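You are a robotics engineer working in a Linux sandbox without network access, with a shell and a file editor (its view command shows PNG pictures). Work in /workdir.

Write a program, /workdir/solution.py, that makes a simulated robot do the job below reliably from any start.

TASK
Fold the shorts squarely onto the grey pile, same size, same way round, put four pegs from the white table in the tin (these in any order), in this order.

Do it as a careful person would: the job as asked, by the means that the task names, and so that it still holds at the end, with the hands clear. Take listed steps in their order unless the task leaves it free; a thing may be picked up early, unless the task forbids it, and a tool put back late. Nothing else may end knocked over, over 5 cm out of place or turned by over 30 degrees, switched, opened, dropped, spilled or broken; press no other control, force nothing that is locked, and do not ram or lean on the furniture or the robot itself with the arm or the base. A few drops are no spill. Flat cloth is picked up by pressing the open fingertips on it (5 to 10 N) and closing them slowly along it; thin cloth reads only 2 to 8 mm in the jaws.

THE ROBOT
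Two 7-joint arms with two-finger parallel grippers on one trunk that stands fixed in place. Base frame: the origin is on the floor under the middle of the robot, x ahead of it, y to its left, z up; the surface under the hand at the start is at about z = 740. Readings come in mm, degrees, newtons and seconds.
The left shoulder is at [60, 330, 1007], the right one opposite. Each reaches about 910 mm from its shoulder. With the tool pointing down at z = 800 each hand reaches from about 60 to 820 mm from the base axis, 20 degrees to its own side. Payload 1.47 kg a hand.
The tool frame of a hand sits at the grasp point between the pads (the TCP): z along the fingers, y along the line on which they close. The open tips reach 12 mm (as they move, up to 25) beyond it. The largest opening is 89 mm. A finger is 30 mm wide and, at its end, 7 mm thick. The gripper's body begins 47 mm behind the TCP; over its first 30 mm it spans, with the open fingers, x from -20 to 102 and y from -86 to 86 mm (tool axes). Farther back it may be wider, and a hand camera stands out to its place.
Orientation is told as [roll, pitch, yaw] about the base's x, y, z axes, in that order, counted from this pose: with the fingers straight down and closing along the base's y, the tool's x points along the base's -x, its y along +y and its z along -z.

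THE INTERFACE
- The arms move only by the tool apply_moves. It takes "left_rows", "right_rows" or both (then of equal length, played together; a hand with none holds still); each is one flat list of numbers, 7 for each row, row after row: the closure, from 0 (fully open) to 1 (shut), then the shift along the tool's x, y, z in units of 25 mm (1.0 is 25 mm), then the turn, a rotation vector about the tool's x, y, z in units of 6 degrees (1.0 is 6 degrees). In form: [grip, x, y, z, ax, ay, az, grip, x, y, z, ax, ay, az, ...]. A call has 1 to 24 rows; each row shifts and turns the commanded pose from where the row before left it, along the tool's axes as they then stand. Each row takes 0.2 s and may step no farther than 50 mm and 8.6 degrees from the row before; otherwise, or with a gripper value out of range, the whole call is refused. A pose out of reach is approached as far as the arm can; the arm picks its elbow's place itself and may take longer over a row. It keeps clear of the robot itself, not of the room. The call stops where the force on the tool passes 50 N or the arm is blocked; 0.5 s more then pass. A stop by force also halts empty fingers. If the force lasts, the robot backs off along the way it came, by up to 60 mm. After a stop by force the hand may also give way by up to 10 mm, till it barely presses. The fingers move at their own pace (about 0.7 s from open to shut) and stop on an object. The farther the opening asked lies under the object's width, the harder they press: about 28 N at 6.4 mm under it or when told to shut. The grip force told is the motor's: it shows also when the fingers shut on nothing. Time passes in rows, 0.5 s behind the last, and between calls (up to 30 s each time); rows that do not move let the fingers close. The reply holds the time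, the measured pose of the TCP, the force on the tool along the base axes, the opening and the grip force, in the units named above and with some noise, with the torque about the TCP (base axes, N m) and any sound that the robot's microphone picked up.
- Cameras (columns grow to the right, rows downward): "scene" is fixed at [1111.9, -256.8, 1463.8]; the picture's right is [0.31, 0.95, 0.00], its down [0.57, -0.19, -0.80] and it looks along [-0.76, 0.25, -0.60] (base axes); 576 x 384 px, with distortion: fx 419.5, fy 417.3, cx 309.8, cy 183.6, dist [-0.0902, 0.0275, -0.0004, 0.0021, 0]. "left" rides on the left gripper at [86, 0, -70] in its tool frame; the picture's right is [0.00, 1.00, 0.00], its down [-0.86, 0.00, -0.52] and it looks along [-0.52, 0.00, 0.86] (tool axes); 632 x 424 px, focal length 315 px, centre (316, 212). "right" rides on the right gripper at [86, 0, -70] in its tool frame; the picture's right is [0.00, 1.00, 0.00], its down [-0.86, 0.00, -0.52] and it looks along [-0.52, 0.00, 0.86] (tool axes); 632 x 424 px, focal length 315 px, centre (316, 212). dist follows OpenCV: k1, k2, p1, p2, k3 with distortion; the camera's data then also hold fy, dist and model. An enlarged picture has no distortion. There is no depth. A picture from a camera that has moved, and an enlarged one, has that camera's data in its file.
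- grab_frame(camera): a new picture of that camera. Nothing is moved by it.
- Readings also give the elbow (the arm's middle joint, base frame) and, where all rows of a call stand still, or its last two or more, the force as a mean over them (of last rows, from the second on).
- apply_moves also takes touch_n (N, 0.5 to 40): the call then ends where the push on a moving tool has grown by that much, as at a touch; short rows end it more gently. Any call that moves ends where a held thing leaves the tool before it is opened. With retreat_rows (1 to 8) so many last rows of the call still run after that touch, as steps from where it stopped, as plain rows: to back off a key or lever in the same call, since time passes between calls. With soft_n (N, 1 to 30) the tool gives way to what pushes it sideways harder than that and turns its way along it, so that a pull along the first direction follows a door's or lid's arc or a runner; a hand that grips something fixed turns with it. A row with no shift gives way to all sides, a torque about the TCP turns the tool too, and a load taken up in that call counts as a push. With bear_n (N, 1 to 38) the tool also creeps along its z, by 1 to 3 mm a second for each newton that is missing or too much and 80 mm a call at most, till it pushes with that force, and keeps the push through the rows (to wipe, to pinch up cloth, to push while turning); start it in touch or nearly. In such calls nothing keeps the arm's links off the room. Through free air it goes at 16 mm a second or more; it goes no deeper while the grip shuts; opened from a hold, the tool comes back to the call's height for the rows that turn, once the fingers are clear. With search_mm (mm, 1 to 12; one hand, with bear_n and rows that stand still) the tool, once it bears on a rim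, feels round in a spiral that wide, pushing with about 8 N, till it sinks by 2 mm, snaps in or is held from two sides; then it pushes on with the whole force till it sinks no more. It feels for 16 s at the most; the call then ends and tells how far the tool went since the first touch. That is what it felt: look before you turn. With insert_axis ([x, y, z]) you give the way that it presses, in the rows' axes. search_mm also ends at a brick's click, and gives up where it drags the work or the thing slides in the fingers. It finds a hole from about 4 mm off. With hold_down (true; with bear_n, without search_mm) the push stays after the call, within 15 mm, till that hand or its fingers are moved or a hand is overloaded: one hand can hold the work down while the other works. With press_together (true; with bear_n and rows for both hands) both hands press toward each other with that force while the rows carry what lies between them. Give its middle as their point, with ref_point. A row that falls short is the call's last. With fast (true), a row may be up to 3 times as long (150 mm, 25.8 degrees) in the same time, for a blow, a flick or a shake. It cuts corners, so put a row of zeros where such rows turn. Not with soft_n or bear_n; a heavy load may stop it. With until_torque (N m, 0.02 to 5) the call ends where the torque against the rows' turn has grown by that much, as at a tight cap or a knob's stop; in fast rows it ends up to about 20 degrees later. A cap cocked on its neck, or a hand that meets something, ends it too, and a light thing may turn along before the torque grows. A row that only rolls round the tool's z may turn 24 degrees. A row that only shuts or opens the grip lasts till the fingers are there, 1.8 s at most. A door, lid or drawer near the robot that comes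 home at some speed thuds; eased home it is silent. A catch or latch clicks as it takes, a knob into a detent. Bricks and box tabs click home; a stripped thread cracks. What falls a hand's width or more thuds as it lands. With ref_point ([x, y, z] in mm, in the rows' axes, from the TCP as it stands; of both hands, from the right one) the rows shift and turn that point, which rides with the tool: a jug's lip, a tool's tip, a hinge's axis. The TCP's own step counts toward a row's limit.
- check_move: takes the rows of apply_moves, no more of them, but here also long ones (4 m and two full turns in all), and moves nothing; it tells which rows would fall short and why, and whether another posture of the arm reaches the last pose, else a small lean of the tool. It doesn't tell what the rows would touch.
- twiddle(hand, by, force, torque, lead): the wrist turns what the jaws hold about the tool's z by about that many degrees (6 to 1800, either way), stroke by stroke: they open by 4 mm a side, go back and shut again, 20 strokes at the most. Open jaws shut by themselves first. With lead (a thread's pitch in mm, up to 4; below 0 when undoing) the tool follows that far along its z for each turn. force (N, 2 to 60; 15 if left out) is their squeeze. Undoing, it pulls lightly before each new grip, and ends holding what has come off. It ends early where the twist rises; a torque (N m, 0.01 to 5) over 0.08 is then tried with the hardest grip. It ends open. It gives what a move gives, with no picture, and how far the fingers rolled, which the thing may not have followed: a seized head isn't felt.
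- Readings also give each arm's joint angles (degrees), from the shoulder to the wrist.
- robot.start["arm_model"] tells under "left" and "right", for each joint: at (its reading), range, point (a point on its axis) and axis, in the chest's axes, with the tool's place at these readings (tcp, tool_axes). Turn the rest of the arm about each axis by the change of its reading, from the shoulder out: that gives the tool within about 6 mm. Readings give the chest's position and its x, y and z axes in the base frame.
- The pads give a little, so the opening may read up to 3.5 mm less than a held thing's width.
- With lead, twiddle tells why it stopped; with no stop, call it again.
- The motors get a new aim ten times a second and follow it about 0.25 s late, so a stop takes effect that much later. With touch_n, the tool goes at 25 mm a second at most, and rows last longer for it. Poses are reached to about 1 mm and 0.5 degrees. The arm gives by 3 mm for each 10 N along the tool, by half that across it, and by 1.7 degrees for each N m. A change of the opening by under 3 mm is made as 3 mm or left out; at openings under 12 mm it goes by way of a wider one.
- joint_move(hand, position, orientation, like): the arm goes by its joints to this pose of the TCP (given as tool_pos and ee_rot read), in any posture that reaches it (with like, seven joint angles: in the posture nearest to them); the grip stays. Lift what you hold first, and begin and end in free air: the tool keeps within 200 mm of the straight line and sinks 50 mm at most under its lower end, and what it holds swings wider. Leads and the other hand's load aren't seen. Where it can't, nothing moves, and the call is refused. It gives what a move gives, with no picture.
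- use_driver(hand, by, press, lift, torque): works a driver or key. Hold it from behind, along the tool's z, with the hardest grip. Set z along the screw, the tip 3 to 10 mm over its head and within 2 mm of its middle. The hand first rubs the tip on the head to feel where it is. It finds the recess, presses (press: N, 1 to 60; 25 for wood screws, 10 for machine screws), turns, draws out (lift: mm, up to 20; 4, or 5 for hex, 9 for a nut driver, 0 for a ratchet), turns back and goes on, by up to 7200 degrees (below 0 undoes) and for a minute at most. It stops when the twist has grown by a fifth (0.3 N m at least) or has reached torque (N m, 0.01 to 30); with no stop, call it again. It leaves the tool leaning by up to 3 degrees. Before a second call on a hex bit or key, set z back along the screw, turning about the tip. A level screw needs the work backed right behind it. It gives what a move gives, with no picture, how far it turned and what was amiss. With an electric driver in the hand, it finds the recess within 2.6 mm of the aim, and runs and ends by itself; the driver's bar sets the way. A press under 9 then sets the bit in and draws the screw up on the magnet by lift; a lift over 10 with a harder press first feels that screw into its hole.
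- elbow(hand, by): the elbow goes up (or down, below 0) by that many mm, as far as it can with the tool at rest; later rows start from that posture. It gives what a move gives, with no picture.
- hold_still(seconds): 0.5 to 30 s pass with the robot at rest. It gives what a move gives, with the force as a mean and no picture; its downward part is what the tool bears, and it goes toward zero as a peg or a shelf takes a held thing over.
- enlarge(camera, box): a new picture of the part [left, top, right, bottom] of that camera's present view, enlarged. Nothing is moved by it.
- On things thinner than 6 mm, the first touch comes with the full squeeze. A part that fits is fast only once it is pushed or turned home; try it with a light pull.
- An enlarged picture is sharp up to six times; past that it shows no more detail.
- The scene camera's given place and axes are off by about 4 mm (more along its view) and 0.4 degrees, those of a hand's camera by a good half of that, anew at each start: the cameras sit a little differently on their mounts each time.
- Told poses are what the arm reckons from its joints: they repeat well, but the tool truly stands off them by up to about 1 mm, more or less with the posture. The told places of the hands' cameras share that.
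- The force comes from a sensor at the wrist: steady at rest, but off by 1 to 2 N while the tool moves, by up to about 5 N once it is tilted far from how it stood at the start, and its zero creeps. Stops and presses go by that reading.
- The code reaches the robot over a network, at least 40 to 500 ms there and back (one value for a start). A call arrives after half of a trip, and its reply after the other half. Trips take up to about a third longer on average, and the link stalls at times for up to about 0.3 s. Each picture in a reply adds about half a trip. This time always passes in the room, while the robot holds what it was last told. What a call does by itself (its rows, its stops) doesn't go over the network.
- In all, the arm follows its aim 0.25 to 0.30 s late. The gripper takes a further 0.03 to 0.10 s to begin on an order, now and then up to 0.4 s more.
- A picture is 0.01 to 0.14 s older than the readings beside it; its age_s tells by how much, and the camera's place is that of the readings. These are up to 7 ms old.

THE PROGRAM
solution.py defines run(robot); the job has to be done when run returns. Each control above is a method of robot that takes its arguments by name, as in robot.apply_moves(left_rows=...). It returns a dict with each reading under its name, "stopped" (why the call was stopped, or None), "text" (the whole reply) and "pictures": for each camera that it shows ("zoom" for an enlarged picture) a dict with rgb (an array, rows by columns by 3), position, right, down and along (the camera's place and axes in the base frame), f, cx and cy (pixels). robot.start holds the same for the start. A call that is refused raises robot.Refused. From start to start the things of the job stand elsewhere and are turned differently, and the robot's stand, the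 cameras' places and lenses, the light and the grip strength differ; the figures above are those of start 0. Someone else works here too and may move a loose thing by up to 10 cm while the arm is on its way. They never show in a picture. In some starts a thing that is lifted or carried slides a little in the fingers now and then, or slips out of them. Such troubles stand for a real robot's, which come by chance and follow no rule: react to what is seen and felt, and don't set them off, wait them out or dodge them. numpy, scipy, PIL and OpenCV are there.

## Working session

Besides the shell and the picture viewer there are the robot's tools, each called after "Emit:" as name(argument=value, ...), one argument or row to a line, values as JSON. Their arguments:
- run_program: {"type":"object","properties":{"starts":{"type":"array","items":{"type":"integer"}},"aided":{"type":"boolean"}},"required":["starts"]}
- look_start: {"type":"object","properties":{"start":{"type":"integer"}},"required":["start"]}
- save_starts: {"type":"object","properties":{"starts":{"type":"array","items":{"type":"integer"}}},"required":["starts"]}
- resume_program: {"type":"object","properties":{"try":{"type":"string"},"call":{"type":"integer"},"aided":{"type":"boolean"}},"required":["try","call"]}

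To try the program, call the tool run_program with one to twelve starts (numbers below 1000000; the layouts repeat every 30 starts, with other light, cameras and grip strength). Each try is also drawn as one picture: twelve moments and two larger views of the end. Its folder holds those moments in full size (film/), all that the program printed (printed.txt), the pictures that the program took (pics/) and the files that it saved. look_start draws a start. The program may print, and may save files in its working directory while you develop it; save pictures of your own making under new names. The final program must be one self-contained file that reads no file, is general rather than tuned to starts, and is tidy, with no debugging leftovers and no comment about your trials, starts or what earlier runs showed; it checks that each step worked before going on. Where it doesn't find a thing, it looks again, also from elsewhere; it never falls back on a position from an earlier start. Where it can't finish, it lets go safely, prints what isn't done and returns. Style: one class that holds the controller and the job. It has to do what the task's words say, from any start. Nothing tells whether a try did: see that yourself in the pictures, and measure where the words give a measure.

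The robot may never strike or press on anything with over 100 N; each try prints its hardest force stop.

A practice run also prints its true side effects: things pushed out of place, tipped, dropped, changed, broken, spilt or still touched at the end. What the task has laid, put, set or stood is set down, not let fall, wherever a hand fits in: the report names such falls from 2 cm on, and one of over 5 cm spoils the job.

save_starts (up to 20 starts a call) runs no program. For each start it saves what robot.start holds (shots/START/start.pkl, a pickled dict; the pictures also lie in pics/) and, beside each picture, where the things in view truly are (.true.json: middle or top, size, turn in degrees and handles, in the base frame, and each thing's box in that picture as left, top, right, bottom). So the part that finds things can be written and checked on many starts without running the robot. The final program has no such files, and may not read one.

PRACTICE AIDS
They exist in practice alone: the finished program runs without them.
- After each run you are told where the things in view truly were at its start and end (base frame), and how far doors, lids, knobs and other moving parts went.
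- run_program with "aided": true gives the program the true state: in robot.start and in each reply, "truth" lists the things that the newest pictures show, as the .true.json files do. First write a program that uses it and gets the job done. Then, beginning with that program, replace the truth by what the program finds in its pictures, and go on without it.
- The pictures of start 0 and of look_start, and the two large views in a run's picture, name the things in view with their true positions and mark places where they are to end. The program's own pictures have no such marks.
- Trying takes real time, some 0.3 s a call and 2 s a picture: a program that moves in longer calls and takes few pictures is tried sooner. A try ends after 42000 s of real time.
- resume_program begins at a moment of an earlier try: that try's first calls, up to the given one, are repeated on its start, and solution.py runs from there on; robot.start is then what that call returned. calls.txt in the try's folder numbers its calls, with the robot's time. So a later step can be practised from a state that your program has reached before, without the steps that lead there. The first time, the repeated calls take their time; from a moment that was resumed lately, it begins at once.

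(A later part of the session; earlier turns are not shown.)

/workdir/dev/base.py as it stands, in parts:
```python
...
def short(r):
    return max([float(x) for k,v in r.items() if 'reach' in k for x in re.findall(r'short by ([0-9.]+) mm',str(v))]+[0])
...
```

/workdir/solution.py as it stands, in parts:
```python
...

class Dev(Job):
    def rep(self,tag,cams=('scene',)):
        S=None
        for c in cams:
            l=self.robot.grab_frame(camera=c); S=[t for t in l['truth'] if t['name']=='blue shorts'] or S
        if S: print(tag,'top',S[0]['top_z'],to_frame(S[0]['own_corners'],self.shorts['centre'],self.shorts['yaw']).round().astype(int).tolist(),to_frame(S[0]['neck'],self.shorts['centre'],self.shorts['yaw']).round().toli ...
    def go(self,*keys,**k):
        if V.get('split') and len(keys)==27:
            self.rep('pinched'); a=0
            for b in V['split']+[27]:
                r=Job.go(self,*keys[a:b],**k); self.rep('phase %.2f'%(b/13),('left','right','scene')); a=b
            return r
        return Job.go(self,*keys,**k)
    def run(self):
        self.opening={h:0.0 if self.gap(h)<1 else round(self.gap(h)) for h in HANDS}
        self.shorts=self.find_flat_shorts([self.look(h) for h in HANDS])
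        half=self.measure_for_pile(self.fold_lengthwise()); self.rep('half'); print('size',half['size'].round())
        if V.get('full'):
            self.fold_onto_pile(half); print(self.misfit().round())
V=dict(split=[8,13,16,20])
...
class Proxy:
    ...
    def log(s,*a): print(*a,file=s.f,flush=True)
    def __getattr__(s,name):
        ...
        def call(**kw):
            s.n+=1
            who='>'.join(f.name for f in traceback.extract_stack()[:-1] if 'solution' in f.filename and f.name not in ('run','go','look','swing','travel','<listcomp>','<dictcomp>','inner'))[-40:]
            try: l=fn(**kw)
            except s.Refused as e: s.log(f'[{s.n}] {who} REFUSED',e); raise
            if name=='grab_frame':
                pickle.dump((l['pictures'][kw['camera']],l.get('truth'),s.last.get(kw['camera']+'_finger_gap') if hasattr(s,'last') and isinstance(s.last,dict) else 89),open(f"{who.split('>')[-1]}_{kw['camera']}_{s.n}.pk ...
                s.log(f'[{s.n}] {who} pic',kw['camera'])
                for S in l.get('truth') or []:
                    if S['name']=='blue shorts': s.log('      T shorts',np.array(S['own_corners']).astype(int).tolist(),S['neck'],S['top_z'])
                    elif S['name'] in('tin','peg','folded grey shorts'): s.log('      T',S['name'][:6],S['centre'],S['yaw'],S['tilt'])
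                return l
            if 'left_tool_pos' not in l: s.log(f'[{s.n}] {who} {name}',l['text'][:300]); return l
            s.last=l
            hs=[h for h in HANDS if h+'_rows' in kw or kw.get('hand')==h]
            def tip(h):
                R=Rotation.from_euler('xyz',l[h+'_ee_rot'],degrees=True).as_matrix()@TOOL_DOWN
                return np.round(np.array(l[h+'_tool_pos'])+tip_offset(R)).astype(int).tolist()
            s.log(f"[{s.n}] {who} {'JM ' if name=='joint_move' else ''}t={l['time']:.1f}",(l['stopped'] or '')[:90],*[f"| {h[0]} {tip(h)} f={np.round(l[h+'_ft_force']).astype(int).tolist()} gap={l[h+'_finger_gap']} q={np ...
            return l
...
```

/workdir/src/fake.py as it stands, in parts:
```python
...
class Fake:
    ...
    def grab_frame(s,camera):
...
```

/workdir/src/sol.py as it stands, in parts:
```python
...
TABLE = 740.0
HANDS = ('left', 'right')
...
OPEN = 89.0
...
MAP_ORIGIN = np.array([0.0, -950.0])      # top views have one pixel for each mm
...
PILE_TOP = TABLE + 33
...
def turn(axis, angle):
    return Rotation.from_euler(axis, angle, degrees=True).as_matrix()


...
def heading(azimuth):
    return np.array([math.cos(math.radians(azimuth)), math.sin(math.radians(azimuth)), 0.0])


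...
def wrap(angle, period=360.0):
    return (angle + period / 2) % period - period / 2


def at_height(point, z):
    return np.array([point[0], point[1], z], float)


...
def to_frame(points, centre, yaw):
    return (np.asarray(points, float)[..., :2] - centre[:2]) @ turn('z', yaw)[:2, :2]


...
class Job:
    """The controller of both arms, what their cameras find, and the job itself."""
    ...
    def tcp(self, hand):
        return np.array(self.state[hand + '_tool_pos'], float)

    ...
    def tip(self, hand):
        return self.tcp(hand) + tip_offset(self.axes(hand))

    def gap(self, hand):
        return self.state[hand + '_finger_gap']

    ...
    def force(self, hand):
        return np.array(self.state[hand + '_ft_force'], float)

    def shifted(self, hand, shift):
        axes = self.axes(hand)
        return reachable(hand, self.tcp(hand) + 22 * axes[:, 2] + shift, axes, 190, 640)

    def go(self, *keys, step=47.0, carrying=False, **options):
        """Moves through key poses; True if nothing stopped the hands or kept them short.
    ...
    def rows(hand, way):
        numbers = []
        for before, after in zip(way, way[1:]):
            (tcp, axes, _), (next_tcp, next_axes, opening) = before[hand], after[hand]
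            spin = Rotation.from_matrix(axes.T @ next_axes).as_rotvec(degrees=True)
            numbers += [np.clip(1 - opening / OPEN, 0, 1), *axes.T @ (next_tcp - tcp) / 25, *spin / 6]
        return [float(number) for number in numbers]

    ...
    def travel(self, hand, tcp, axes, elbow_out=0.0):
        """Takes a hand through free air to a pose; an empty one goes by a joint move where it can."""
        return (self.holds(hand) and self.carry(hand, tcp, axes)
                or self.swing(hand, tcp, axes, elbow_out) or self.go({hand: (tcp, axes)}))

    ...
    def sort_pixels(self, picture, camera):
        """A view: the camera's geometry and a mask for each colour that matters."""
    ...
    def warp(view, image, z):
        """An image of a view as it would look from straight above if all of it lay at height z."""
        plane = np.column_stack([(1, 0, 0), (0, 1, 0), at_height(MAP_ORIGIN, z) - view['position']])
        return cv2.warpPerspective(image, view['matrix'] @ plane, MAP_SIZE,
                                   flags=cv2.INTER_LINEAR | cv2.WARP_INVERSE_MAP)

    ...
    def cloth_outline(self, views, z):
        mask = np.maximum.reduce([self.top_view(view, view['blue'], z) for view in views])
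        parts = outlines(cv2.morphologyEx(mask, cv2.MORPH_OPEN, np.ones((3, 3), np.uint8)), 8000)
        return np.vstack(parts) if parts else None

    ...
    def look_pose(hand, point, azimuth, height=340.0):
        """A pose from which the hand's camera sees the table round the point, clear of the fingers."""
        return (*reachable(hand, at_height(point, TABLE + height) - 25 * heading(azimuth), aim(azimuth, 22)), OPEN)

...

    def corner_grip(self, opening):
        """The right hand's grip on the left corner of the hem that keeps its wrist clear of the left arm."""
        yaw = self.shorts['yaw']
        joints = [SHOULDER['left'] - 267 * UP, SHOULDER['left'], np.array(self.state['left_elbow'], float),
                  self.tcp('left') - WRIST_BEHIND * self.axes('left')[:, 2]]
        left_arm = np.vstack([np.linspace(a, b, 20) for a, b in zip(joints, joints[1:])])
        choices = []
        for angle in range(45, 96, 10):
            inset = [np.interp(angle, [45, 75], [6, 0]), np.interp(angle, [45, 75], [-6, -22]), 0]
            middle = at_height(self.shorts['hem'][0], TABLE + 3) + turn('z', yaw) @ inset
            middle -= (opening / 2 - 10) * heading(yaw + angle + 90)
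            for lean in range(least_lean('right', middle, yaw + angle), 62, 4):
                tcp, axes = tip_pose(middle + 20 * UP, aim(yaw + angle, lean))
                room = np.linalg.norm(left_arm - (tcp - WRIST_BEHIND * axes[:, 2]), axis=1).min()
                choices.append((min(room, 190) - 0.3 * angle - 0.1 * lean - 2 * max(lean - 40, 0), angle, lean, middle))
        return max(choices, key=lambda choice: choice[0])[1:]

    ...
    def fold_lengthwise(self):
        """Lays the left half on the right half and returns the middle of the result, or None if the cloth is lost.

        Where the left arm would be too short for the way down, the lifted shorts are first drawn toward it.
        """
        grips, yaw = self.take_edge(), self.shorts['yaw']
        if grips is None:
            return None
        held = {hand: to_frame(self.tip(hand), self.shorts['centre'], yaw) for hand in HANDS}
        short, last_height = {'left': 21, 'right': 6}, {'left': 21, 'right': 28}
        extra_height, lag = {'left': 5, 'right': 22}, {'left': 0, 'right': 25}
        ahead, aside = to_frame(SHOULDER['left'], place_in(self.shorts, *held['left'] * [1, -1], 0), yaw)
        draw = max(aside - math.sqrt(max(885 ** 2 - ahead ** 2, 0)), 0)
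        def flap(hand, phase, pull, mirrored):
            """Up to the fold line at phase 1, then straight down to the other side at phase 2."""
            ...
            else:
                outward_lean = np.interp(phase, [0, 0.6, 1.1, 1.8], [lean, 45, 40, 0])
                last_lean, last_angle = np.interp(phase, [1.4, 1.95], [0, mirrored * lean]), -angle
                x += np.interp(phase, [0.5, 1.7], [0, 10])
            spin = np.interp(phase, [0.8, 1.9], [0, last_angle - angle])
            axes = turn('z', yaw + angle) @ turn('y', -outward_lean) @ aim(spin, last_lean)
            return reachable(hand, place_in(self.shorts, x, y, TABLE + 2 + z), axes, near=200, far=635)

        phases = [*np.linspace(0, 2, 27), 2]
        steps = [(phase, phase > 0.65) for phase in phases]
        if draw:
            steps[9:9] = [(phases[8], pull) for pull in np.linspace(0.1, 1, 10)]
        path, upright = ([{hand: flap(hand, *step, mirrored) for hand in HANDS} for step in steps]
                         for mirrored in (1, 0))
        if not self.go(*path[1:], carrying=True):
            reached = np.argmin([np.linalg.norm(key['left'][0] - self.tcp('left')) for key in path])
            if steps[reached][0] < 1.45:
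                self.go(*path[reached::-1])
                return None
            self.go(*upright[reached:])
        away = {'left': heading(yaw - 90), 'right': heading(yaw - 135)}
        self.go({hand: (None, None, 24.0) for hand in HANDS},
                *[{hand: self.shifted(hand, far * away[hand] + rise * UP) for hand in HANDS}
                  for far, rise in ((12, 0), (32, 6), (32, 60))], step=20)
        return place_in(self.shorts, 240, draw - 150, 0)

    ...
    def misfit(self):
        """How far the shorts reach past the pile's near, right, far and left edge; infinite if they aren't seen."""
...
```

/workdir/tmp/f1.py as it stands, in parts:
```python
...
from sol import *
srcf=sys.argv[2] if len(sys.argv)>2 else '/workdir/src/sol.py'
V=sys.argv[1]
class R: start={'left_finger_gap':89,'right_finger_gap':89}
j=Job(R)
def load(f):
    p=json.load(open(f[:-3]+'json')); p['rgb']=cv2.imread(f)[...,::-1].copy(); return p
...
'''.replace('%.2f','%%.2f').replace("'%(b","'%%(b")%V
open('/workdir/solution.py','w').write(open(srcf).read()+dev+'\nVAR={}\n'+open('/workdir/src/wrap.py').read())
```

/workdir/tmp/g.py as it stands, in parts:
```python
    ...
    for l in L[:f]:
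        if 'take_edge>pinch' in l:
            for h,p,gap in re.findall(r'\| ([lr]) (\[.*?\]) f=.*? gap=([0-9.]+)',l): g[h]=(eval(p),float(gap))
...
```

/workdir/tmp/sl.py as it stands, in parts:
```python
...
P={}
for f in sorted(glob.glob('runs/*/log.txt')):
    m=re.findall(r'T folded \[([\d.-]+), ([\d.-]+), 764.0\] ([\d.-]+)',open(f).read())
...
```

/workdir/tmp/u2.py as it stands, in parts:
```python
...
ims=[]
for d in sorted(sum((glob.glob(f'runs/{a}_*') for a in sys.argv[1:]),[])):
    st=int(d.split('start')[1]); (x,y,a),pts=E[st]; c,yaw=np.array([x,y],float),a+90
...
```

View /workdir/tmp/a.png

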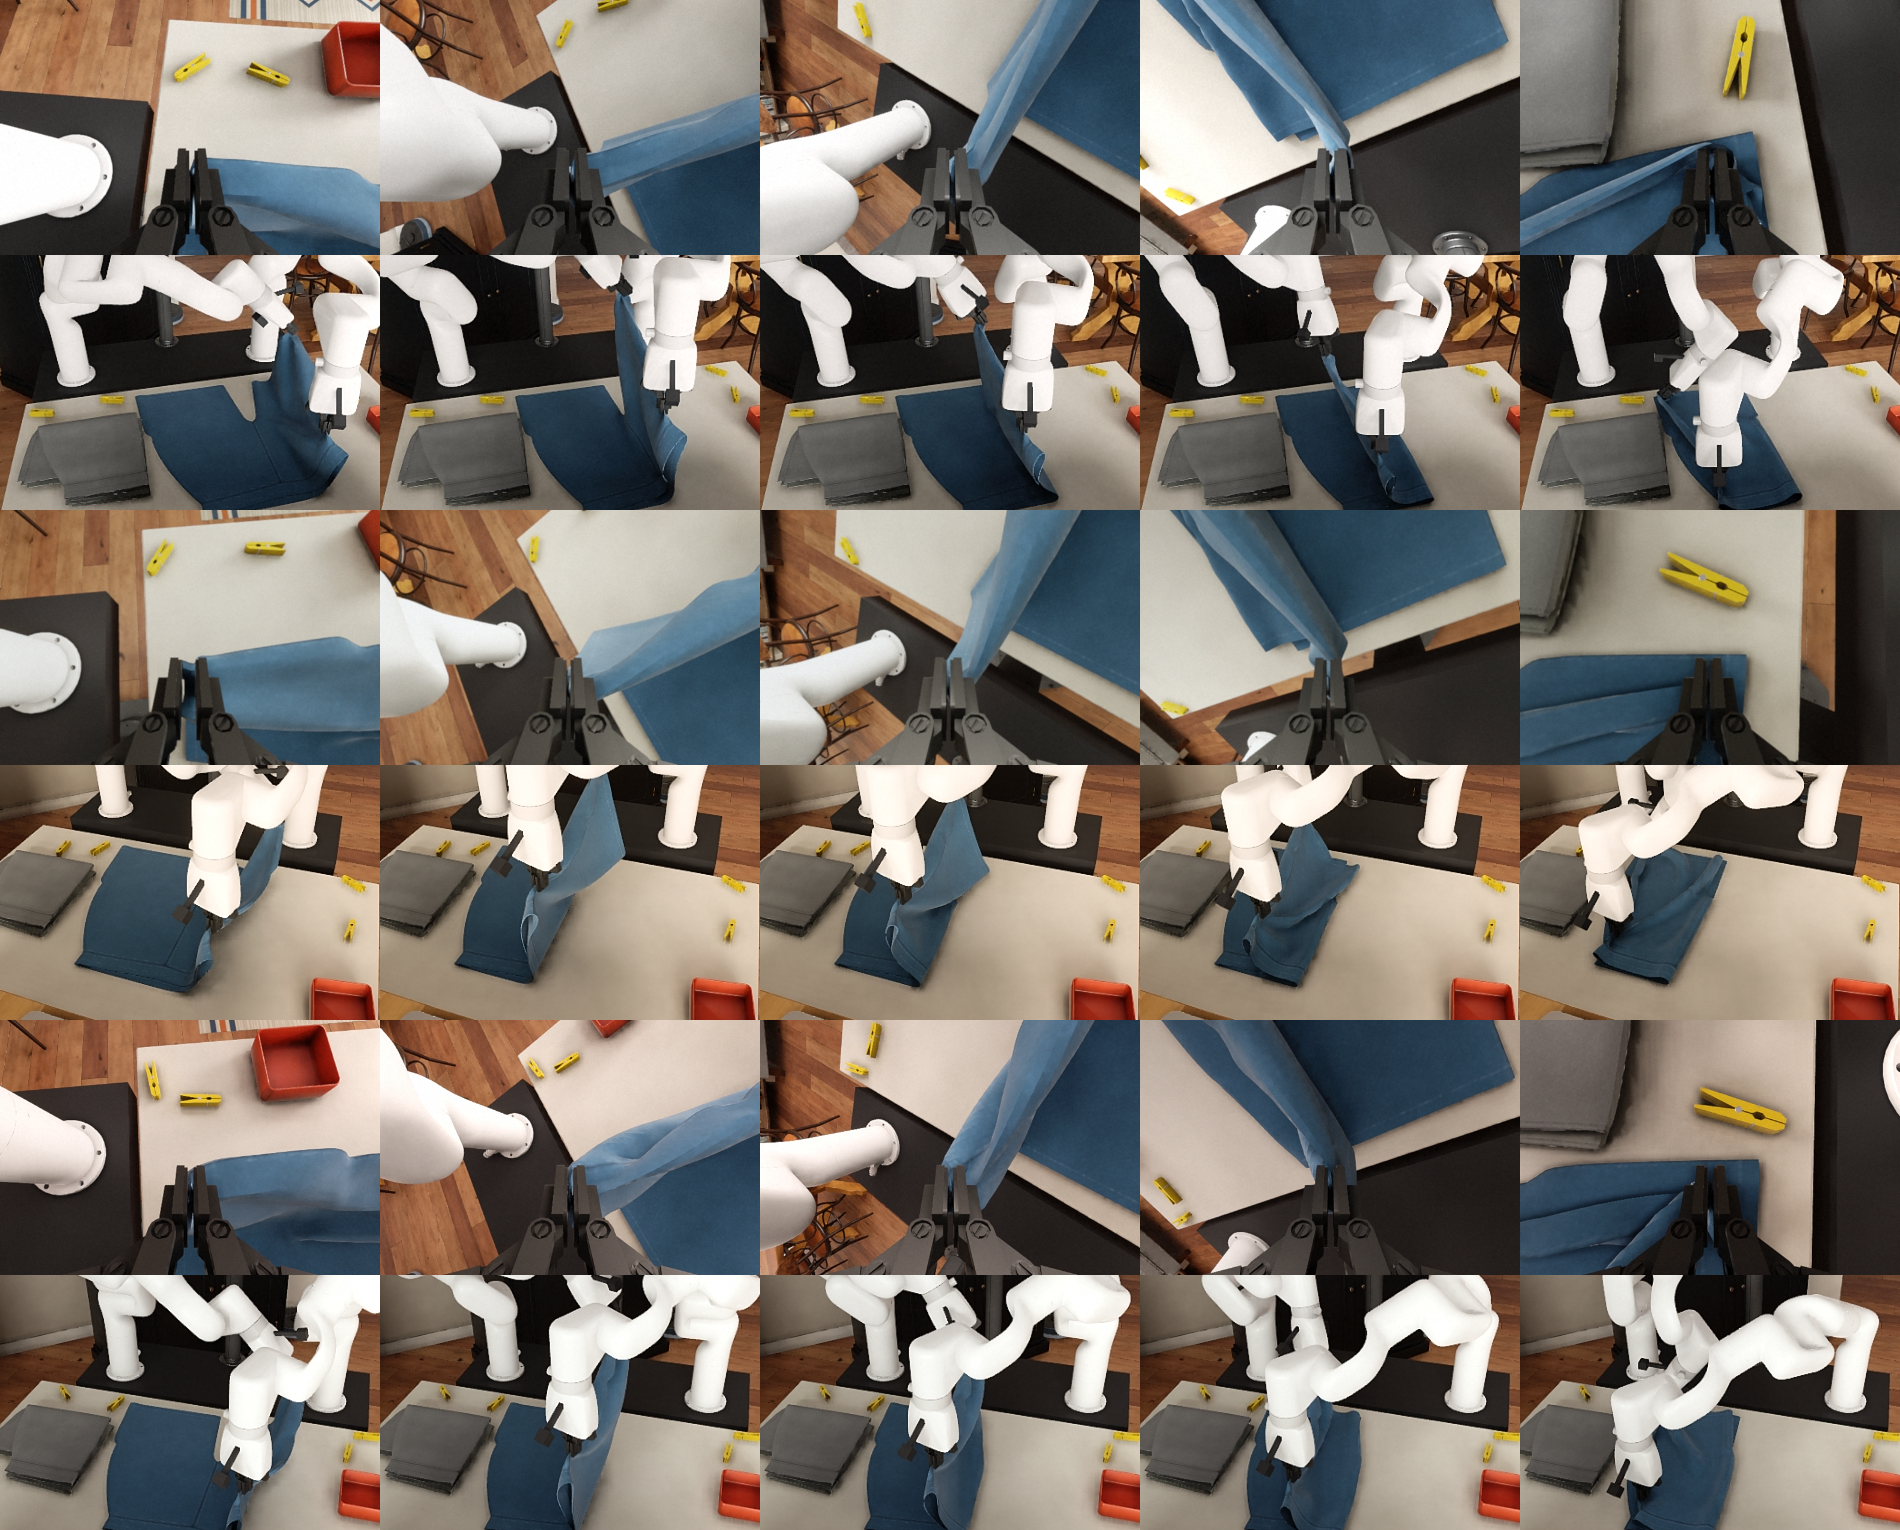

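```bash
cd /workdir && cat > tmp/f2.py <<'E'
# resume build: end of the first fold, still held
import sys
V=sys.argv[1]
dev='''
class Dev(Job):
    def rep(self,tag,c='scene'):
        l=self.robot.grab_frame(camera=c); S=[t for t in l['truth'] if t['name']=='blue shorts']
        if S:
            o=np.array(S[0]['own_corners'])[:,:2]; print(tag,'top',S[0]['top_z'],'hem',(o[0]-o[1]).round(),'waist',(o[3]-o[2]).round(),'neck',(np.array(S[0]['neck'])[:2]-o[2]).round(),'f',self.force('right').round())
    def run(self):
        self.opening={h:0.0 for h in HANDS}; yaw=0
        mid=at_height((self.tip('left')+self.tip('right'))/2+[30,110,0],0)
        for key in V.get('pre',()):
            self.go({h:self.shifted(h,np.array(d,float)) for h,d in key.items()},step=15); self.rep('pre')
        L=V.get('L',((0,-12,0),(0,-32,6),(0,-32,60))); R=V.get('R',((-8,-8,0),(-23,-23,6),(-23,-23,60)))
        self.go({hand: (None, None, V.get('o',24.0)) for hand in HANDS},
                *[{'left':self.shifted('left',np.array(l,float)),'right':self.shifted('right',np.array(r,float))} for l,r in zip(L,R)], step=V.get('st',20))
        self.travel('right',*self.look_pose('right',mid+[0,-320,0],-90)[:2],elbow_out=20)
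        self.travel('left',*self.look_pose('left',mid,-90)[:2],elbow_out=20); self.go({'left':(None,None,OPEN)})
        self.rep('half','left')
V=%s
'''%V
open('/workdir/solution.py','w').write(open('/workdir/src/sol.py').read()+dev+'\nVAR={}\n'+open('/workdir/src/wrap.py').read())
E
cat > tmp/last.py <<'E'
import cv2,numpy as np,glob,sys
T=[]
for d in sys.argv[1:]:
    f=sorted(glob.glob('runs/%s_*/pics/*left.png'%d))[-1]; t=cv2.imread(f)[10:330,90:560].copy(); cv2.putText(t,f.split('/')[1],(4,310),0,0.55,(0,0,255),2); T.append(t)
while len(T)%3: T.append(T[0]*0)
cv2.imwrite('tmp/a.png',np.vstack([np.hstack(T[i:i+3]) for i in range(0,len(T),3)]))
E
python tmp/f2.py "dict(pre=[{'right':(0,-22,0)}])"
```

```text
(no output)
```

Emit:
resume_program(
  try="038_start290578",
  call=29,
  aided=true,
)

```text
start 290578: the program ran to its end; ended at 47 s after 7 calls; force stops 0; side effects: none; picture: runs/041_start290578/film.png
truly, at the start (base frame, mm): blue shorts middle [513.0, 120.0, 742.0], its own corners (two of the hem, then the upper outer ends) [[275.0, 438.0, 745.0], [275.0, -198.0, 745.0], [755.0, -79.0, 746.0], [754.0, 315.0, 750.0]], the middle of its top edge [755.0, 120.0, 742.0], 100% lying open; peg middle [263.0, 516.0, 748.0], turned 56.0 degrees; peg tin top [714.0, 512.0, 744.0], turned -83.0 degrees; peg middle [350.0, -365.0, 748.0], turned -175.0 degrees; peg middle [458.0, 518.0, 748.0], turned -8.0 degrees; peg middle [316.0, -250.0, 748.0], turned -19.0 degrees; tin middle [714.0, 512.0, 762.0], turned -83.0 degrees; folded grey shorts middle [559.0, -358.0, 764.0], turned -88.0 degrees
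truly, at the end (base frame, mm): blue shorts middle [512.0, -24.0, 746.0], its own corners (two of the hem, then the upper outer ends) [[276.0, -164.0, 767.0], [274.0, -195.0, 742.0], [754.0, -75.0, 743.0], [742.0, -90.0, 753.0]], the middle of its top edge [750.0, 105.0, 762.0], 50% lying open; peg middle [263.0, 516.0, 748.0], turned 56.0 degrees; peg tin top [714.0, 512.0, 744.0], turned -83.0 degrees; peg middle [350.0, -365.0, 748.0], turned -175.0 degrees; peg middle [458.0, 518.0, 748.0], turned -8.0 degrees; peg middle [316.0, -250.0, 748.0], turned -19.0 degrees; folded grey shorts middle [559.0, -358.0, 764.0], turned -88.0 degrees; folded grey shorts middle [564.0, -351.0, 748.0], turned -91.0 degrees
truly, parts that move: kitchen scale tare button slides from 0 (shut) to 2 (open) mm: -0 at the start, -0 to -0 on the way, -0 at the end; kettle switch turns from 0 (shut) to 14 (open) degrees: -0 at the start, -0 to -0 on the way, -0 at the end
pre top 779.0 hem [40.  9.] waist [-11.  -3.] neck [ -1. 184.] f [ 3.  2. -0.]
half top 774.0 hem [ 2. 31.] waist [-12. -15.] neck [ -4. 180.] f [-0. -0. -0.]
```

```bash
cd /workdir && python tmp/f2.py "dict(R=((4,0,6),(6,4,25),(6,4,60)),st=12)"
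```

```text
(no output)
```

Emit:
resume_program(
  try="037_start119067",
  call=29,
  aided=true,
)

```text
start 119067: the program ran to its end; ended at 58 s after 5 calls; force stops 0; side effects: none; picture: runs/042_start119067/film.png
truly, at the start (base frame, mm): blue shorts middle [463.0, 170.0, 742.0], its own corners (two of the hem, then the upper outer ends) [[225.0, 488.0, 743.0], [226.0, -148.0, 744.0], [705.0, -29.0, 745.0], [704.0, 366.0, 749.0]], the middle of its top edge [705.0, 170.0, 742.0], 100% lying open; peg middle [248.0, -421.0, 748.0], turned -104.0 degrees; peg tin top [534.0, 558.0, 744.0], turned 92.0 degrees; peg middle [229.0, -214.0, 748.0], turned 75.0 degrees; peg middle [371.0, 526.0, 748.0], turned 158.0 degrees; peg middle [236.0, 530.0, 748.0], turned 41.0 degrees; tin middle [534.0, 558.0, 762.0], turned 92.0 degrees; folded grey shorts middle [466.0, -296.0, 765.0], turned -89.0 degrees; folded grey shorts middle [472.0, -289.0, 749.0], turned -91.0 degrees
truly, at the end (base frame, mm): blue shorts middle [456.0, 14.0, 746.0], its own corners (two of the hem, then the upper outer ends) [[253.0, -116.0, 769.0], [226.0, -149.0, 743.0], [699.0, -25.0, 744.0], [681.0, -55.0, 751.0]], the middle of its top edge [691.0, 141.0, 765.0], 49% lying open; peg middle [248.0, -421.0, 748.0], turned -104.0 degrees; peg tin top [534.0, 558.0, 744.0], turned 92.0 degrees; peg middle [229.0, -214.0, 748.0], turned 75.0 degrees; peg middle [371.0, 526.0, 748.0], turned 158.0 degrees; peg middle [236.0, 530.0, 748.0], turned 41.0 degrees; folded grey shorts middle [466.0, -296.0, 764.0], turned -89.0 degrees; folded grey shorts middle [472.0, -289.0, 748.0], turned -91.0 degrees
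truly, parts that move: kitchen scale tare button slides from 0 (shut) to 2 (open) mm: -0 at the start, -0 to -0 on the way, -0 at the end
half top 778.0 hem [27. 33.] waist [-18. -30.] neck [ -8. 166.] f [ 0. -0. -0.]
```

```bash
cd /workdir && python tmp/f2.py "dict(pre=[{'left':(0,-22,0)}])"
```

```text
(no output)
```

Emit:
resume_program(
  try="039_start974534",
  call=48,
  aided=true,
)

```text
start 974534: the program ran to its end; ended at 91 s after 7 calls; force stops 0; side effects: none; picture: runs/043_start974534/film.png
truly, at the start (base frame, mm): blue shorts middle [463.0, 70.0, 742.0], its own corners (two of the hem, then the upper outer ends) [[225.0, 388.0, 745.0], [225.0, -248.0, 745.0], [705.0, -129.0, 746.0], [704.0, 265.0, 750.0]], the middle of its top edge [705.0, 70.0, 742.0], 100% lying open; peg middle [247.0, -280.0, 748.0], turned -13.0 degrees; peg tin top [460.0, 427.0, 744.0], turned -90.0 degrees; peg middle [211.0, 457.0, 748.0], turned 97.0 degrees; peg middle [238.0, -462.0, 748.0], turned 45.0 degrees; peg middle [293.0, 405.0, 748.0], turned -178.0 degrees; tin middle [460.0, 427.0, 763.0], turned -90.0 degrees; folded grey shorts middle [477.0, -402.0, 764.0], turned -88.0 degrees; folded grey shorts middle [482.0, -396.0, 748.0], turned -91.0 degrees
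truly, at the end (base frame, mm): blue shorts middle [461.0, -62.0, 746.0], its own corners (two of the hem, then the upper outer ends) [[265.0, -232.0, 756.0], [228.0, -244.0, 742.0], [703.0, -115.0, 744.0], [689.0, -111.0, 771.0]], the middle of its top edge [696.0, 78.0, 751.0], 51% lying open; peg middle [247.0, -280.0, 748.0], turned -13.0 degrees; peg tin top [460.0, 456.0, 744.0], turned -90.0 degrees; peg middle [211.0, 457.0, 748.0], turned 97.0 degrees; peg middle [238.0, -462.0, 748.0], turned 45.0 degrees; peg middle [294.0, 409.0, 748.0], turned 175.0 degrees; folded grey shorts middle [477.0, -402.0, 764.0], turned -88.0 degrees; folded grey shorts middle [482.0, -396.0, 748.0], turned -91.0 degrees
truly, parts that move: kettle switch turns from 0 (shut) to 14 (open) degrees: -0 at the start, -0 to -0 on the way, -0 at the end
pre top 776.0 hem [38. 21.] waist [-13.   4.] neck [ -8. 192.] f [0. 0. 0.]
half top 773.0 hem [37. 12.] waist [-14.   4.] neck [ -7. 193.] f [0. 0. 0.]
```

```bash
cd /workdir && python tmp/last.py 038 037 039 041 042 043
```

```text
(no output)
```

View /workdir/tmp/a.png

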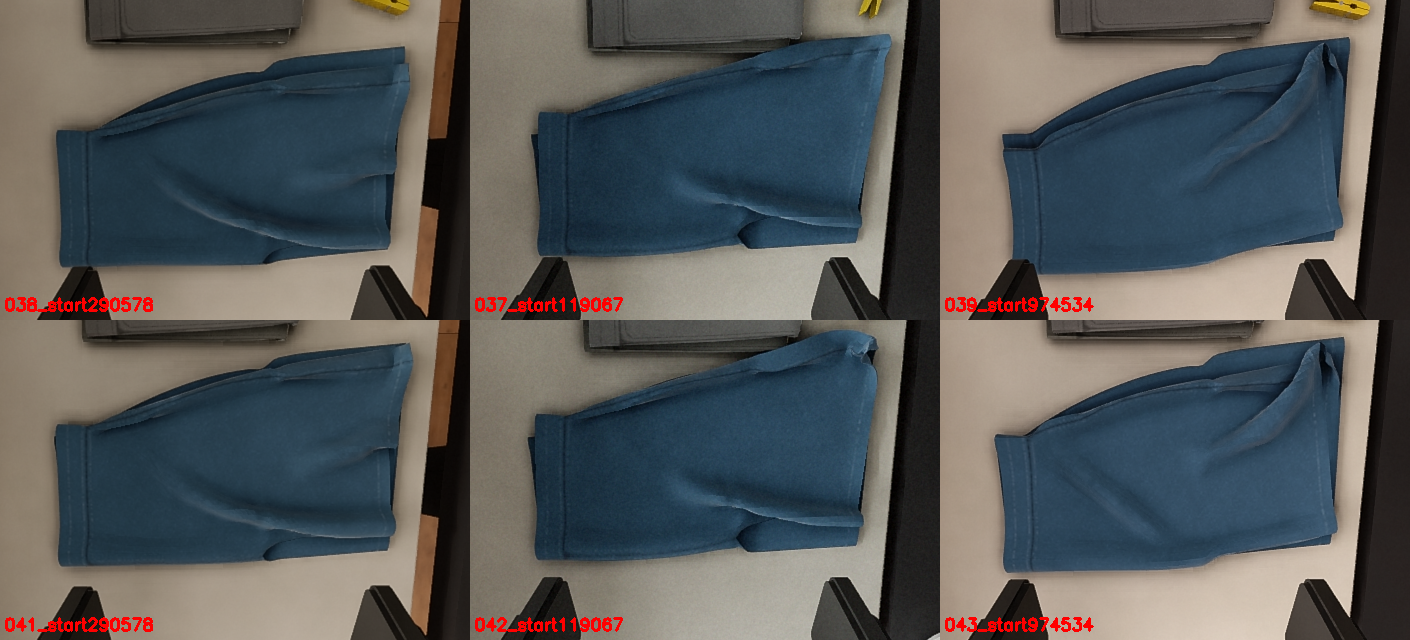

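```bash
cd /workdir && cp src/sol.py solution.py && cat > tmp/mine.py <<'E'
import glob,re,json,sys,numpy as np
for d in sorted(glob.glob('runs/0*')):
    try: L=open(d+'/log.txt').read().split('\n'); S=open(d+'/solution.py').read()
    except: continue
    if int(d[5:8])<int(sys.argv[1]): continue
    m=re.search(r"short, last_height = (\{[^}]*\})",S)
    ip=[i for i,l in enumerate(L) if 'take_edge>pinch' in l and '| l' in l]
    if not ip or not m: continue
    g=lambda l,h:float(re.search(r'\| %s \[[^|]*gap=([0-9.]+)'%h,l).group(1)) if '| '+h in l else -1
    fl=[i for i,l in enumerate(L) if re.search(r'\] [a-z_>]*fold_lengthwise t=',l)]
    im=[i for i,l in enumerate(L) if 'measure_for_pile pic' in l]
    if len(fl)<2 or not im: continue
    T=[l for l in L[im[0]:im[0]+20] if 'T shorts' in l]
    if not T: continue
    o=np.array(json.loads(re.search(r'(\[\[.*\]\])',T[0]).group(1)))
    e=L[fl[-2]]; cg=[l for l in L if 'corner_grip' in l]
    print(d[5:].replace('start','').ljust(11),re.findall(r'\d+',m.group(1)),'L gap',g(L[ip[-1]],'l'),g(e,'l'),'R gap',g(L[ip[-1]],'r'),g(e,'r'),'fx',re.search(r'f=\[(-?\d+)',e).group(1),'waist',(o[3]-o[2])[:2],'hem',(o[0]-o[1])[:2],'x,y',o[1][:2],cg[-1][17:24] if cg else '')
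E
python tmp/mine.py 14
```

```text
020_0       ['21', '6'] L gap 4.0 4.0 R gap 2.4 1.9 fx 0 waist [-11   4] hem [42 18] x,y [ 329 -290] [55, 40
020_1       ['21', '6'] L gap 4.8 2.3 R gap 2.1 2.1 fx 0 waist [-13  19] hem [21 12] x,y [ 327 -244] [75, 38
020_11      ['21', '6'] L gap 5.9 2.4 R gap 3.2 1.9 fx 0 waist [-14  12] hem [22 27] x,y [ 377 -243] [75, 48
020_12      ['21', '6'] L gap 5.5 2.5 R gap 2.0 1.5 fx 0 waist [-14   8] hem [19 14] x,y [ 327 -194] [85, 40
020_13      ['21', '6'] L gap 2.6 2.6 R gap 3.5 3.2 fx -1 waist [-11  17] hem [29 16] x,y [ 277 -345] [45, 40
020_14      ['21', '6'] L gap 4.1 4.3 R gap 8.4 2.9 fx 0 waist [-17  -5] hem [46 18] x,y [ 230 -243] [85, 38
020_16      ['21', '6'] L gap 4.4 2.5 R gap 2.9 2.9 fx 0 waist [-11  13] hem [22 14] x,y [ 377 -294] [75, 40
020_24      ['21', '6'] L gap 5.1 2.4 R gap 2.4 2.0 fx 0 waist [-7 20] hem [25  8] x,y [ 226 -146] [95, 42
020_33      ['21', '6'] L gap 6.9 2.4 R gap 4.3 4.1 fx 0 waist [-6 16] hem [36  6] x,y [ 276 -196] [85, 38
020_4       ['21', '6'] L gap 5.6 2.4 R gap 8.8 2.4 fx 0 waist [-17  26] hem [34 39] x,y [ 328 -198] [85, 38
020_5       ['21', '6'] L gap 5.1 2.4 R gap 2.7 2.4 fx 0 waist [-13  22] hem [33 14] x,y [ 227 -245] [85, 38
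020_9       ['21', '6'] L gap 5.6 2.4 R gap 3.6 2.0 fx 0 waist [-15  21] hem [35 11] x,y [ 229 -294] [65, 40
023_25      ['21', '6'] L gap 2.0 2.0 R gap 2.8 2.8 fx 0 waist [-16  49] hem [  1 129] x,y [ 378 -446] [45, 36
025_115     ['21', '6'] L gap 5.2 2.9 R gap 4.0 4.0 fx -1 waist [-25  33] hem [14 75] x,y [ 395 -390] [45, 36
025_25      ['21', '6'] L gap 4.8 2.0 R gap 3.2 3.2 fx 0 waist [-22  48] hem [20 69] x,y [ 394 -385] [45, 36
025_55      ['21', '6'] L gap 3.2 3.2 R gap 4.0 4.0 fx -1 waist [-26  34] hem [15 75] x,y [ 400 -389] [45, 36
025_85      ['21', '6'] L gap 3.2 2.0 R gap 3.2 3.2 fx 0 waist [-25  47] hem [13 83] x,y [ 396 -389] [45, 36
026_115     ['21', '6'] L gap 1.9 1.9 R gap 3.1 3.1 fx 0 waist [-27   6] hem [11 38] x,y [ 398 -354] [45, 36
026_145     ['21', '6'] L gap 1.9 1.9 R gap 2.3 2.3 fx 1 waist [-23   9] hem [22 49] x,y [ 395 -343] [45, 36
026_25      ['21', '6'] L gap 4.3 2.0 R gap 3.2 3.2 fx 0 waist [-24   2] hem [18 23] x,y [ 395 -346] [45, 36
026_55      ['21', '6'] L gap 2.5 2.0 R gap 3.5 3.5 fx 0 waist [-27  10] hem [20 32] x,y [ 395 -348] [45, 36
026_85      ['21', '6'] L gap 4.4 4.0 R gap 3.2 3.2 fx 0 waist [-27 -12] hem [ 9 28] x,y [ 397 -340] [45, 32
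037_119067  ['21', '6'] L gap 3.2 3.2 R gap 3.2 2.8 fx -17 waist [-18 -30] hem [-12  16] x,y [ 226 -150] [95, 44
038_290578  ['21', '6'] L gap 3.3 3.3 R gap 8.9 2.0 fx -2 waist [-9 -9] hem [ 3 50] x,y [ 277 -193] [85, 38
039_974534  ['21', '6'] L gap 7.6 2.5 R gap 3.9 3.6 fx 0 waist [-12  24] hem [40 12] x,y [ 228 -244] [85, 38
040_625414  ['21', '6'] L gap 3.2 3.2 R gap 8.8 2.8 fx -1 waist [-10  -6] hem [31 28] x,y [ 329 -190] [85, 38
```

```bash
cd /workdir && cp src/sol.py src/sol_v9.py && cp src/sol.py src/try.py && python - <<'E'
s=open('src/try.py').read()
a=s[s.index("        phases = [*np.linspace(0, 2, 27), 2]"):s.index("        away = {'left': heading(yaw - 90)")]
b='''        phases = [*np.linspace(0, 2, 27), 2]
        steps = [(phase, phase > 0.65) for phase in phases]
        if draw:
            steps[9:9] = [(phases[8], pull) for pull in np.linspace(0.1, 1, 10)]

        def path(mirrored=1):
            return [{hand: flap(hand, *step, mirrored) for hand in HANDS} for step in steps]

        lifted = self.go(*path()[1:-14], carrying=True)
        short['left'] += np.interp(self.gap('left'), [2.5, 3.2], [0, 18])
        if not (lifted and self.go(*path()[-14:], carrying=True)):
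            reached = np.argmin([np.linalg.norm(key['left'][0] - self.tcp('left')) for key in path()])
            if steps[reached][0] < 1.45:
                self.go(*path()[reached::-1])
                return None
            self.go(*path(mirrored=0)[reached:])
'''
s=s.replace(a,b)
a='''        Where the left arm would be too short for the way down, the lifted shorts are first drawn toward it.
'''
s=s.replace(a,a+'''        A thick pleat in the left hand shortens the flap, so that hand then stops sooner.
''')
open('src/try.py','w').write(s)
E
python tmp/f1.py "dict(full=1)" src/try.py && python -m py_compile solution.py
```

```text
(no output)
```

Emit:
resume_program(
  try="035_start290578",
  call=2,
  aided=true,
)

```text
start 290578: the program ran to its end; ended at 77 s after 37 calls; force stops 0; side effects: none; picture: runs/044_start290578/film.png
truly, at the start (base frame, mm): blue shorts middle [513.0, 120.0, 742.0], its own corners (two of the hem, then the upper outer ends) [[275.0, 438.0, 745.0], [275.0, -198.0, 745.0], [755.0, -79.0, 746.0], [754.0, 315.0, 750.0]], the middle of its top edge [755.0, 120.0, 742.0], 100% lying open; peg middle [263.0, 516.0, 748.0], turned 56.0 degrees; peg tin top [714.0, 512.0, 744.0], turned -83.0 degrees; peg middle [350.0, -365.0, 748.0], turned -175.0 degrees; peg middle [458.0, 518.0, 748.0], turned -8.0 degrees; peg middle [316.0, -250.0, 748.0], turned -19.0 degrees; tin middle [714.0, 512.0, 762.0], turned -83.0 degrees; folded grey shorts middle [559.0, -358.0, 764.0], turned -88.0 degrees
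truly, at the end (base frame, mm): blue shorts middle [546.0, -340.0, 783.0], its own corners (two of the hem, then the upper outer ends) [[568.0, -450.0, 773.0], [654.0, -497.0, 750.0], [695.0, -408.0, 775.0], [681.0, -371.0, 812.0]], the middle of its top edge [682.0, -209.0, 775.0], 31% lying open; peg middle [263.0, 516.0, 748.0], turned 56.0 degrees; peg tin top [714.0, 512.0, 744.0], turned -83.0 degrees; peg middle [350.0, -365.0, 748.0], turned -175.0 degrees; peg middle [458.0, 518.0, 748.0], turned -8.0 degrees; peg middle [316.0, -250.0, 748.0], turned -19.0 degrees; folded grey shorts middle [559.0, -358.0, 764.0], turned -88.0 degrees; folded grey shorts middle [564.0, -351.0, 748.0], turned -91.0 degrees
truly, parts that move: kitchen scale tare button slides from 0 (shut) to 2 (open) mm: -0 at the start, -0 to -0 on the way, -0 at the end; kettle switch turns from 0 (shut) to 14 (open) degrees: -0 at the start, -0 to -0 on the way, -0 at the end
half top 775.0 [[21, -269], [1, -313], [478, -191], [467, -172]] [476.0, 6.0] [88.8, 88.8]
size [494. 326.]
[  3. -12.  -5.  -5.]
```

Emit:
resume_program(
  try="035_start119067",
  call=2,
  aided=true,
)

```text
start 119067: the program ran to its end; ended at 93 s after 37 calls; force stops 0; side effects: none; picture: runs/045_start119067/film.png
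truly, at the start (base frame, mm): blue shorts middle [463.0, 170.0, 742.0], its own corners (two of the hem, then the upper outer ends) [[225.0, 488.0, 743.0], [226.0, -148.0, 744.0], [705.0, -29.0, 745.0], [704.0, 366.0, 749.0]], the middle of its top edge [705.0, 170.0, 742.0], 100% lying open; peg middle [248.0, -421.0, 748.0], turned -104.0 degrees; peg tin top [534.0, 558.0, 744.0], turned 92.0 degrees; peg middle [229.0, -214.0, 748.0], turned 75.0 degrees; peg middle [371.0, 526.0, 748.0], turned 158.0 degrees; peg middle [236.0, 530.0, 748.0], turned 41.0 degrees; tin middle [534.0, 558.0, 762.0], turned 92.0 degrees; folded grey shorts middle [466.0, -296.0, 765.0], turned -89.0 degrees; folded grey shorts middle [472.0, -289.0, 749.0], turned -91.0 degrees
truly, at the end (base frame, mm): blue shorts middle [468.0, -275.0, 782.0], its own corners (two of the hem, then the upper outer ends) [[473.0, -415.0, 775.0], [520.0, -451.0, 773.0], [620.0, -342.0, 775.0], [601.0, -360.0, 790.0]], the middle of its top edge [637.0, -167.0, 794.0], 31% lying open; peg middle [248.0, -421.0, 748.0], turned -104.0 degrees; peg tin top [534.0, 558.0, 744.0], turned 92.0 degrees; peg middle [229.0, -214.0, 748.0], turned 75.0 degrees; peg middle [371.0, 526.0, 748.0], turned 158.0 degrees; peg middle [236.0, 530.0, 748.0], turned 41.0 degrees; folded grey shorts middle [485.0, -283.0, 764.0], turned -98.0 degrees; folded grey shorts middle [491.0, -277.0, 748.0], turned -100.0 degrees; tin middle [534.0, 558.0, 762.0], turned 92.0 degrees
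truly, parts that move: kitchen scale tare button slides from 0 (shut) to 2 (open) mm: -0 at the start, -0 to -0 on the way, -0 at the end
half top 775.0 [[23, -294], [0, -318], [476, -192], [462, -204]] [471.0, -9.0] [88.8, 88.8]
size [483. 310.]
[11.  2.  1. -7.]
```

Emit:
resume_program(
  try="035_start748481",
  call=2,
  aided=true,
)

```text
start 748481: the program ran to its end; ended at 85 s after 37 calls; force stops 0; side effects: none; picture: runs/046_start748481/film.png
truly, at the start (base frame, mm): blue shorts middle [613.0, 70.0, 742.0], its own corners (two of the hem, then the upper outer ends) [[375.0, 388.0, 745.0], [375.0, -248.0, 745.0], [855.0, -129.0, 746.0], [854.0, 265.0, 750.0]], the middle of its top edge [855.0, 70.0, 742.0], 100% lying open; peg middle [349.0, 205.0, 748.0], turned 72.0 degrees; peg tin top [670.0, 465.0, 744.0], turned 11.0 degrees; peg middle [402.0, -366.0, 748.0], turned 154.0 degrees; peg middle [446.0, 436.0, 748.0], turned 28.0 degrees; peg middle [420.0, -285.0, 748.0], turned 26.0 degrees
truly, at the end (base frame, mm): blue shorts middle [652.0, -388.0, 781.0], its own corners (two of the hem, then the upper outer ends) [[679.0, -565.0, 773.0], [739.0, -552.0, 771.0], [804.0, -428.0, 774.0], [815.0, -427.0, 799.0]], the middle of its top edge [801.0, -238.0, 786.0], 33% lying open; peg middle [349.0, 205.0, 748.0], turned 72.0 degrees; peg tin top [670.0, 465.0, 744.0], turned 11.0 degrees; peg middle [402.0, -366.0, 748.0], turned 154.0 degrees; peg middle [446.0, 436.0, 748.0], turned 28.0 degrees; peg middle [420.0, -285.0, 748.0], turned 26.0 degrees; folded grey shorts middle [678.0, -402.0, 764.0], turned -89.0 degrees; folded grey shorts middle [683.0, -396.0, 748.0], turned -92.0 degrees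; tin middle [670.0, 465.0, 762.0], turned 11.0 degrees
half top 770.0 [[34, -327], [2, -314], [480, -196], [482, -186]] [480.0, 1.0] [88.8, 88.4]
size [484. 327.]
[16.  4.  6. 10.]
```

Emit:
resume_program(
  try="027_start931032",
  call=2,
  aided=true,
)

```text
start 931032: the program ran to its end; ended at 92 s after 37 calls; force stops 0; side effects: none; picture: runs/047_start931032/film.png
truly, at the start (base frame, mm): blue shorts middle [563.0, 120.0, 742.0], its own corners (two of the hem, then the upper outer ends) [[325.0, 438.0, 745.0], [325.0, -198.0, 745.0], [805.0, -78.0, 746.0], [804.0, 315.0, 750.0]], the middle of its top edge [805.0, 120.0, 742.0], 100% lying open; peg middle [356.0, -237.0, 748.0], turned -13.0 degrees; peg tin top [560.0, 510.0, 744.0], turned 0.0 degrees; peg middle [360.0, -399.0, 748.0], turned -51.0 degrees; peg middle [681.0, 443.0, 748.0], turned -59.0 degrees; peg middle [420.0, 507.0, 748.0], turned 115.0 degrees; tin middle [560.0, 510.0, 762.0], turned 0.0 degrees; folded grey shorts middle [571.0, -351.0, 764.0], turned -87.0 degrees; folded grey shorts middle [576.0, -345.0, 748.0], turned -90.0 degrees
truly, at the end (base frame, mm): blue shorts middle [555.0, -328.0, 783.0], its own corners (two of the hem, then the upper outer ends) [[578.0, -450.0, 773.0], [671.0, -484.0, 749.0], [714.0, -364.0, 777.0], [700.0, -357.0, 802.0]], the middle of its top edge [679.0, -172.0, 777.0], 32% lying open; peg middle [356.0, -237.0, 748.0], turned -13.0 degrees; peg tin top [560.0, 510.0, 744.0], turned 0.0 degrees; peg middle [360.0, -399.0, 748.0], turned -51.0 degrees; peg middle [681.0, 443.0, 748.0], turned -59.0 degrees; peg middle [420.0, 507.0, 748.0], turned 115.0 degrees; folded grey shorts middle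 [571.0, -351.0, 764.0], turned -87.0 degrees; folded grey shorts middle [576.0, -345.0, 748.0], turned -90.0 degrees; tin middle [560.0, 510.0, 762.0], turned 0.0 degrees
half top 780.0 [[22, -270], [6, -318], [483, -190], [476, -180]] [478.0, 6.0] [88.8, 88.4]
size [495. 327.]
[ 12. -11.   3.  15.]
```

```bash
cd /workdir && cp src/sol.py solution.py && cat > tmp/w.py <<'E'
# measures aided resumes that end with misfit(): first fold and final fold against the true pile
import sys,glob,json,pickle,cv2,numpy as np
sys.path.insert(0,'/workdir/src')
from sol import *
class R: start={'left_finger_gap':89,'right_finger_gap':89}
j=Job(R); rows=[]; half=np.array([139,158.5])
def crop(p,v,c,yaw,z,w,h):
    im=j.warp(v,p['rgb'],z); Rm=turn('z',yaw)[:2,:2]
    A=Rm@np.array([[0,-1],[-1,0.]]); b=c-MAP_ORIGIN-A@[w/2,h/2]
    return cv2.warpAffine(im,np.c_[A,b],(w,h),flags=cv2.INTER_LINEAR|cv2.WARP_INVERSE_MAP)[...,::-1].copy()
for d in sorted(sum((glob.glob(f'runs/{a}_*') for a in sys.argv[1:]),[])):
    p,T,_=pickle.load(open(sorted(glob.glob(d+'/misfit_right*.pkl'))[-1],'rb'))
    G=[t for t in T if t['name']=='folded grey shorts']; S=[t for t in T if t['name']=='blue shorts'][0]
    if not G: G=[t for f in glob.glob(d+'/*.pkl') for t in pickle.load(open(f,'rb'))[1] or [] if t['name']=='folded grey shorts']
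    G=max(G,key=lambda t:t['centre'][2]); c,yaw=np.array(G['centre'][:2]),G['yaw']+90
    v=j.sort_pixels(p,'right'); o=to_frame(j.cloth_outline([v],PILE_TOP+10),c,yaw)
    print(d[5:],'n,r,f,l',(np.concatenate([-o.min(0),o.max(0)])-np.tile(half,2)).round(),'size',(np.ptp(o,axis=0)-2*half).round(),'top',S['top_z'],to_frame(S['own_corners'],c,yaw).round().astype(int).tolist(),to_frame(S['neck'],c,yaw).round())
    t=crop(p,v,c,yaw,PILE_TOP+10,390,360); cv2.rectangle(t,(195-158,180-139),(195+158,180+139),(0,255,255),1); cv2.putText(t,d[5:],(4,16),0,0.55,(0,0,255),2)
    p=pickle.load(open(sorted(glob.glob(d+'/measure_for_pile_left*.pkl'))[-1],'rb'))[0]; v=j.sort_pixels(p,'left'); o=j.cloth_outline([v],TABLE+10)
    rows.append(np.hstack([cv2.resize(crop(p,v,(o.min(0)+o.max(0))/2,0,TABLE+12,420,540),(280,360)),t]))
while len(rows)%2: rows.append(rows[0]*0)
cv2.imwrite('tmp/a.png',np.vstack([np.hstack(rows[i:i+2]) for i in range(0,len(rows),2)]))
E
python tmp/w.py 044 045 046 047; python tmp/mine.py 44
```

```text
044_start290578 n,r,f,l [ -0. -17.  -8.  -7.] size [ -9. -23.] top 812.0 [[6, -92], [90, -142], [134, -55], [121, -17]] [128. 145.]
045_start119067 n,r,f,l [  8.  -1.  -3. -12.] size [  5. -13.] top 800.0 [[6, -132], [58, -161], [142, -40], [126, -60]] [134. 136.]
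046_start748481 n,r,f,l [18. -1. -1.  6.] size [17.  5.] top 803.0 [[-2, -163], [58, -151], [126, -28], [137, -27]] [126. 162.]
047_start931032 n,r,f,l [ 11. -14.  -2.  12.] size [ 9. -2.] top 811.0 [[2, -99], [93, -138], [142, -20], [129, -13]] [117. 173.]
044_290578  ['21', '6'] L gap 4.0 2.3 R gap 2.0 2.0 fx 0 waist [-11  19] hem [20 44] x,y [ 277 -195] [85, 38
045_119067  ['21', '6'] L gap 3.2 3.2 R gap 3.6 2.4 fx -8 waist [-14 -12] hem [23 24] x,y [ 225 -147] [95, 44
046_748481  ['21', '6'] L gap 3.2 3.2 R gap 4.0 1.6 fx -1 waist [ 2 10] hem [ 32 -13] x,y [ 376 -245] [85, 44
047_931032  ['21', '6'] L gap 4.1 4.1 R gap 3.0 1.5 fx -2 waist [-7 10] hem [16 48] x,y [ 327 -199] [85, 38
```

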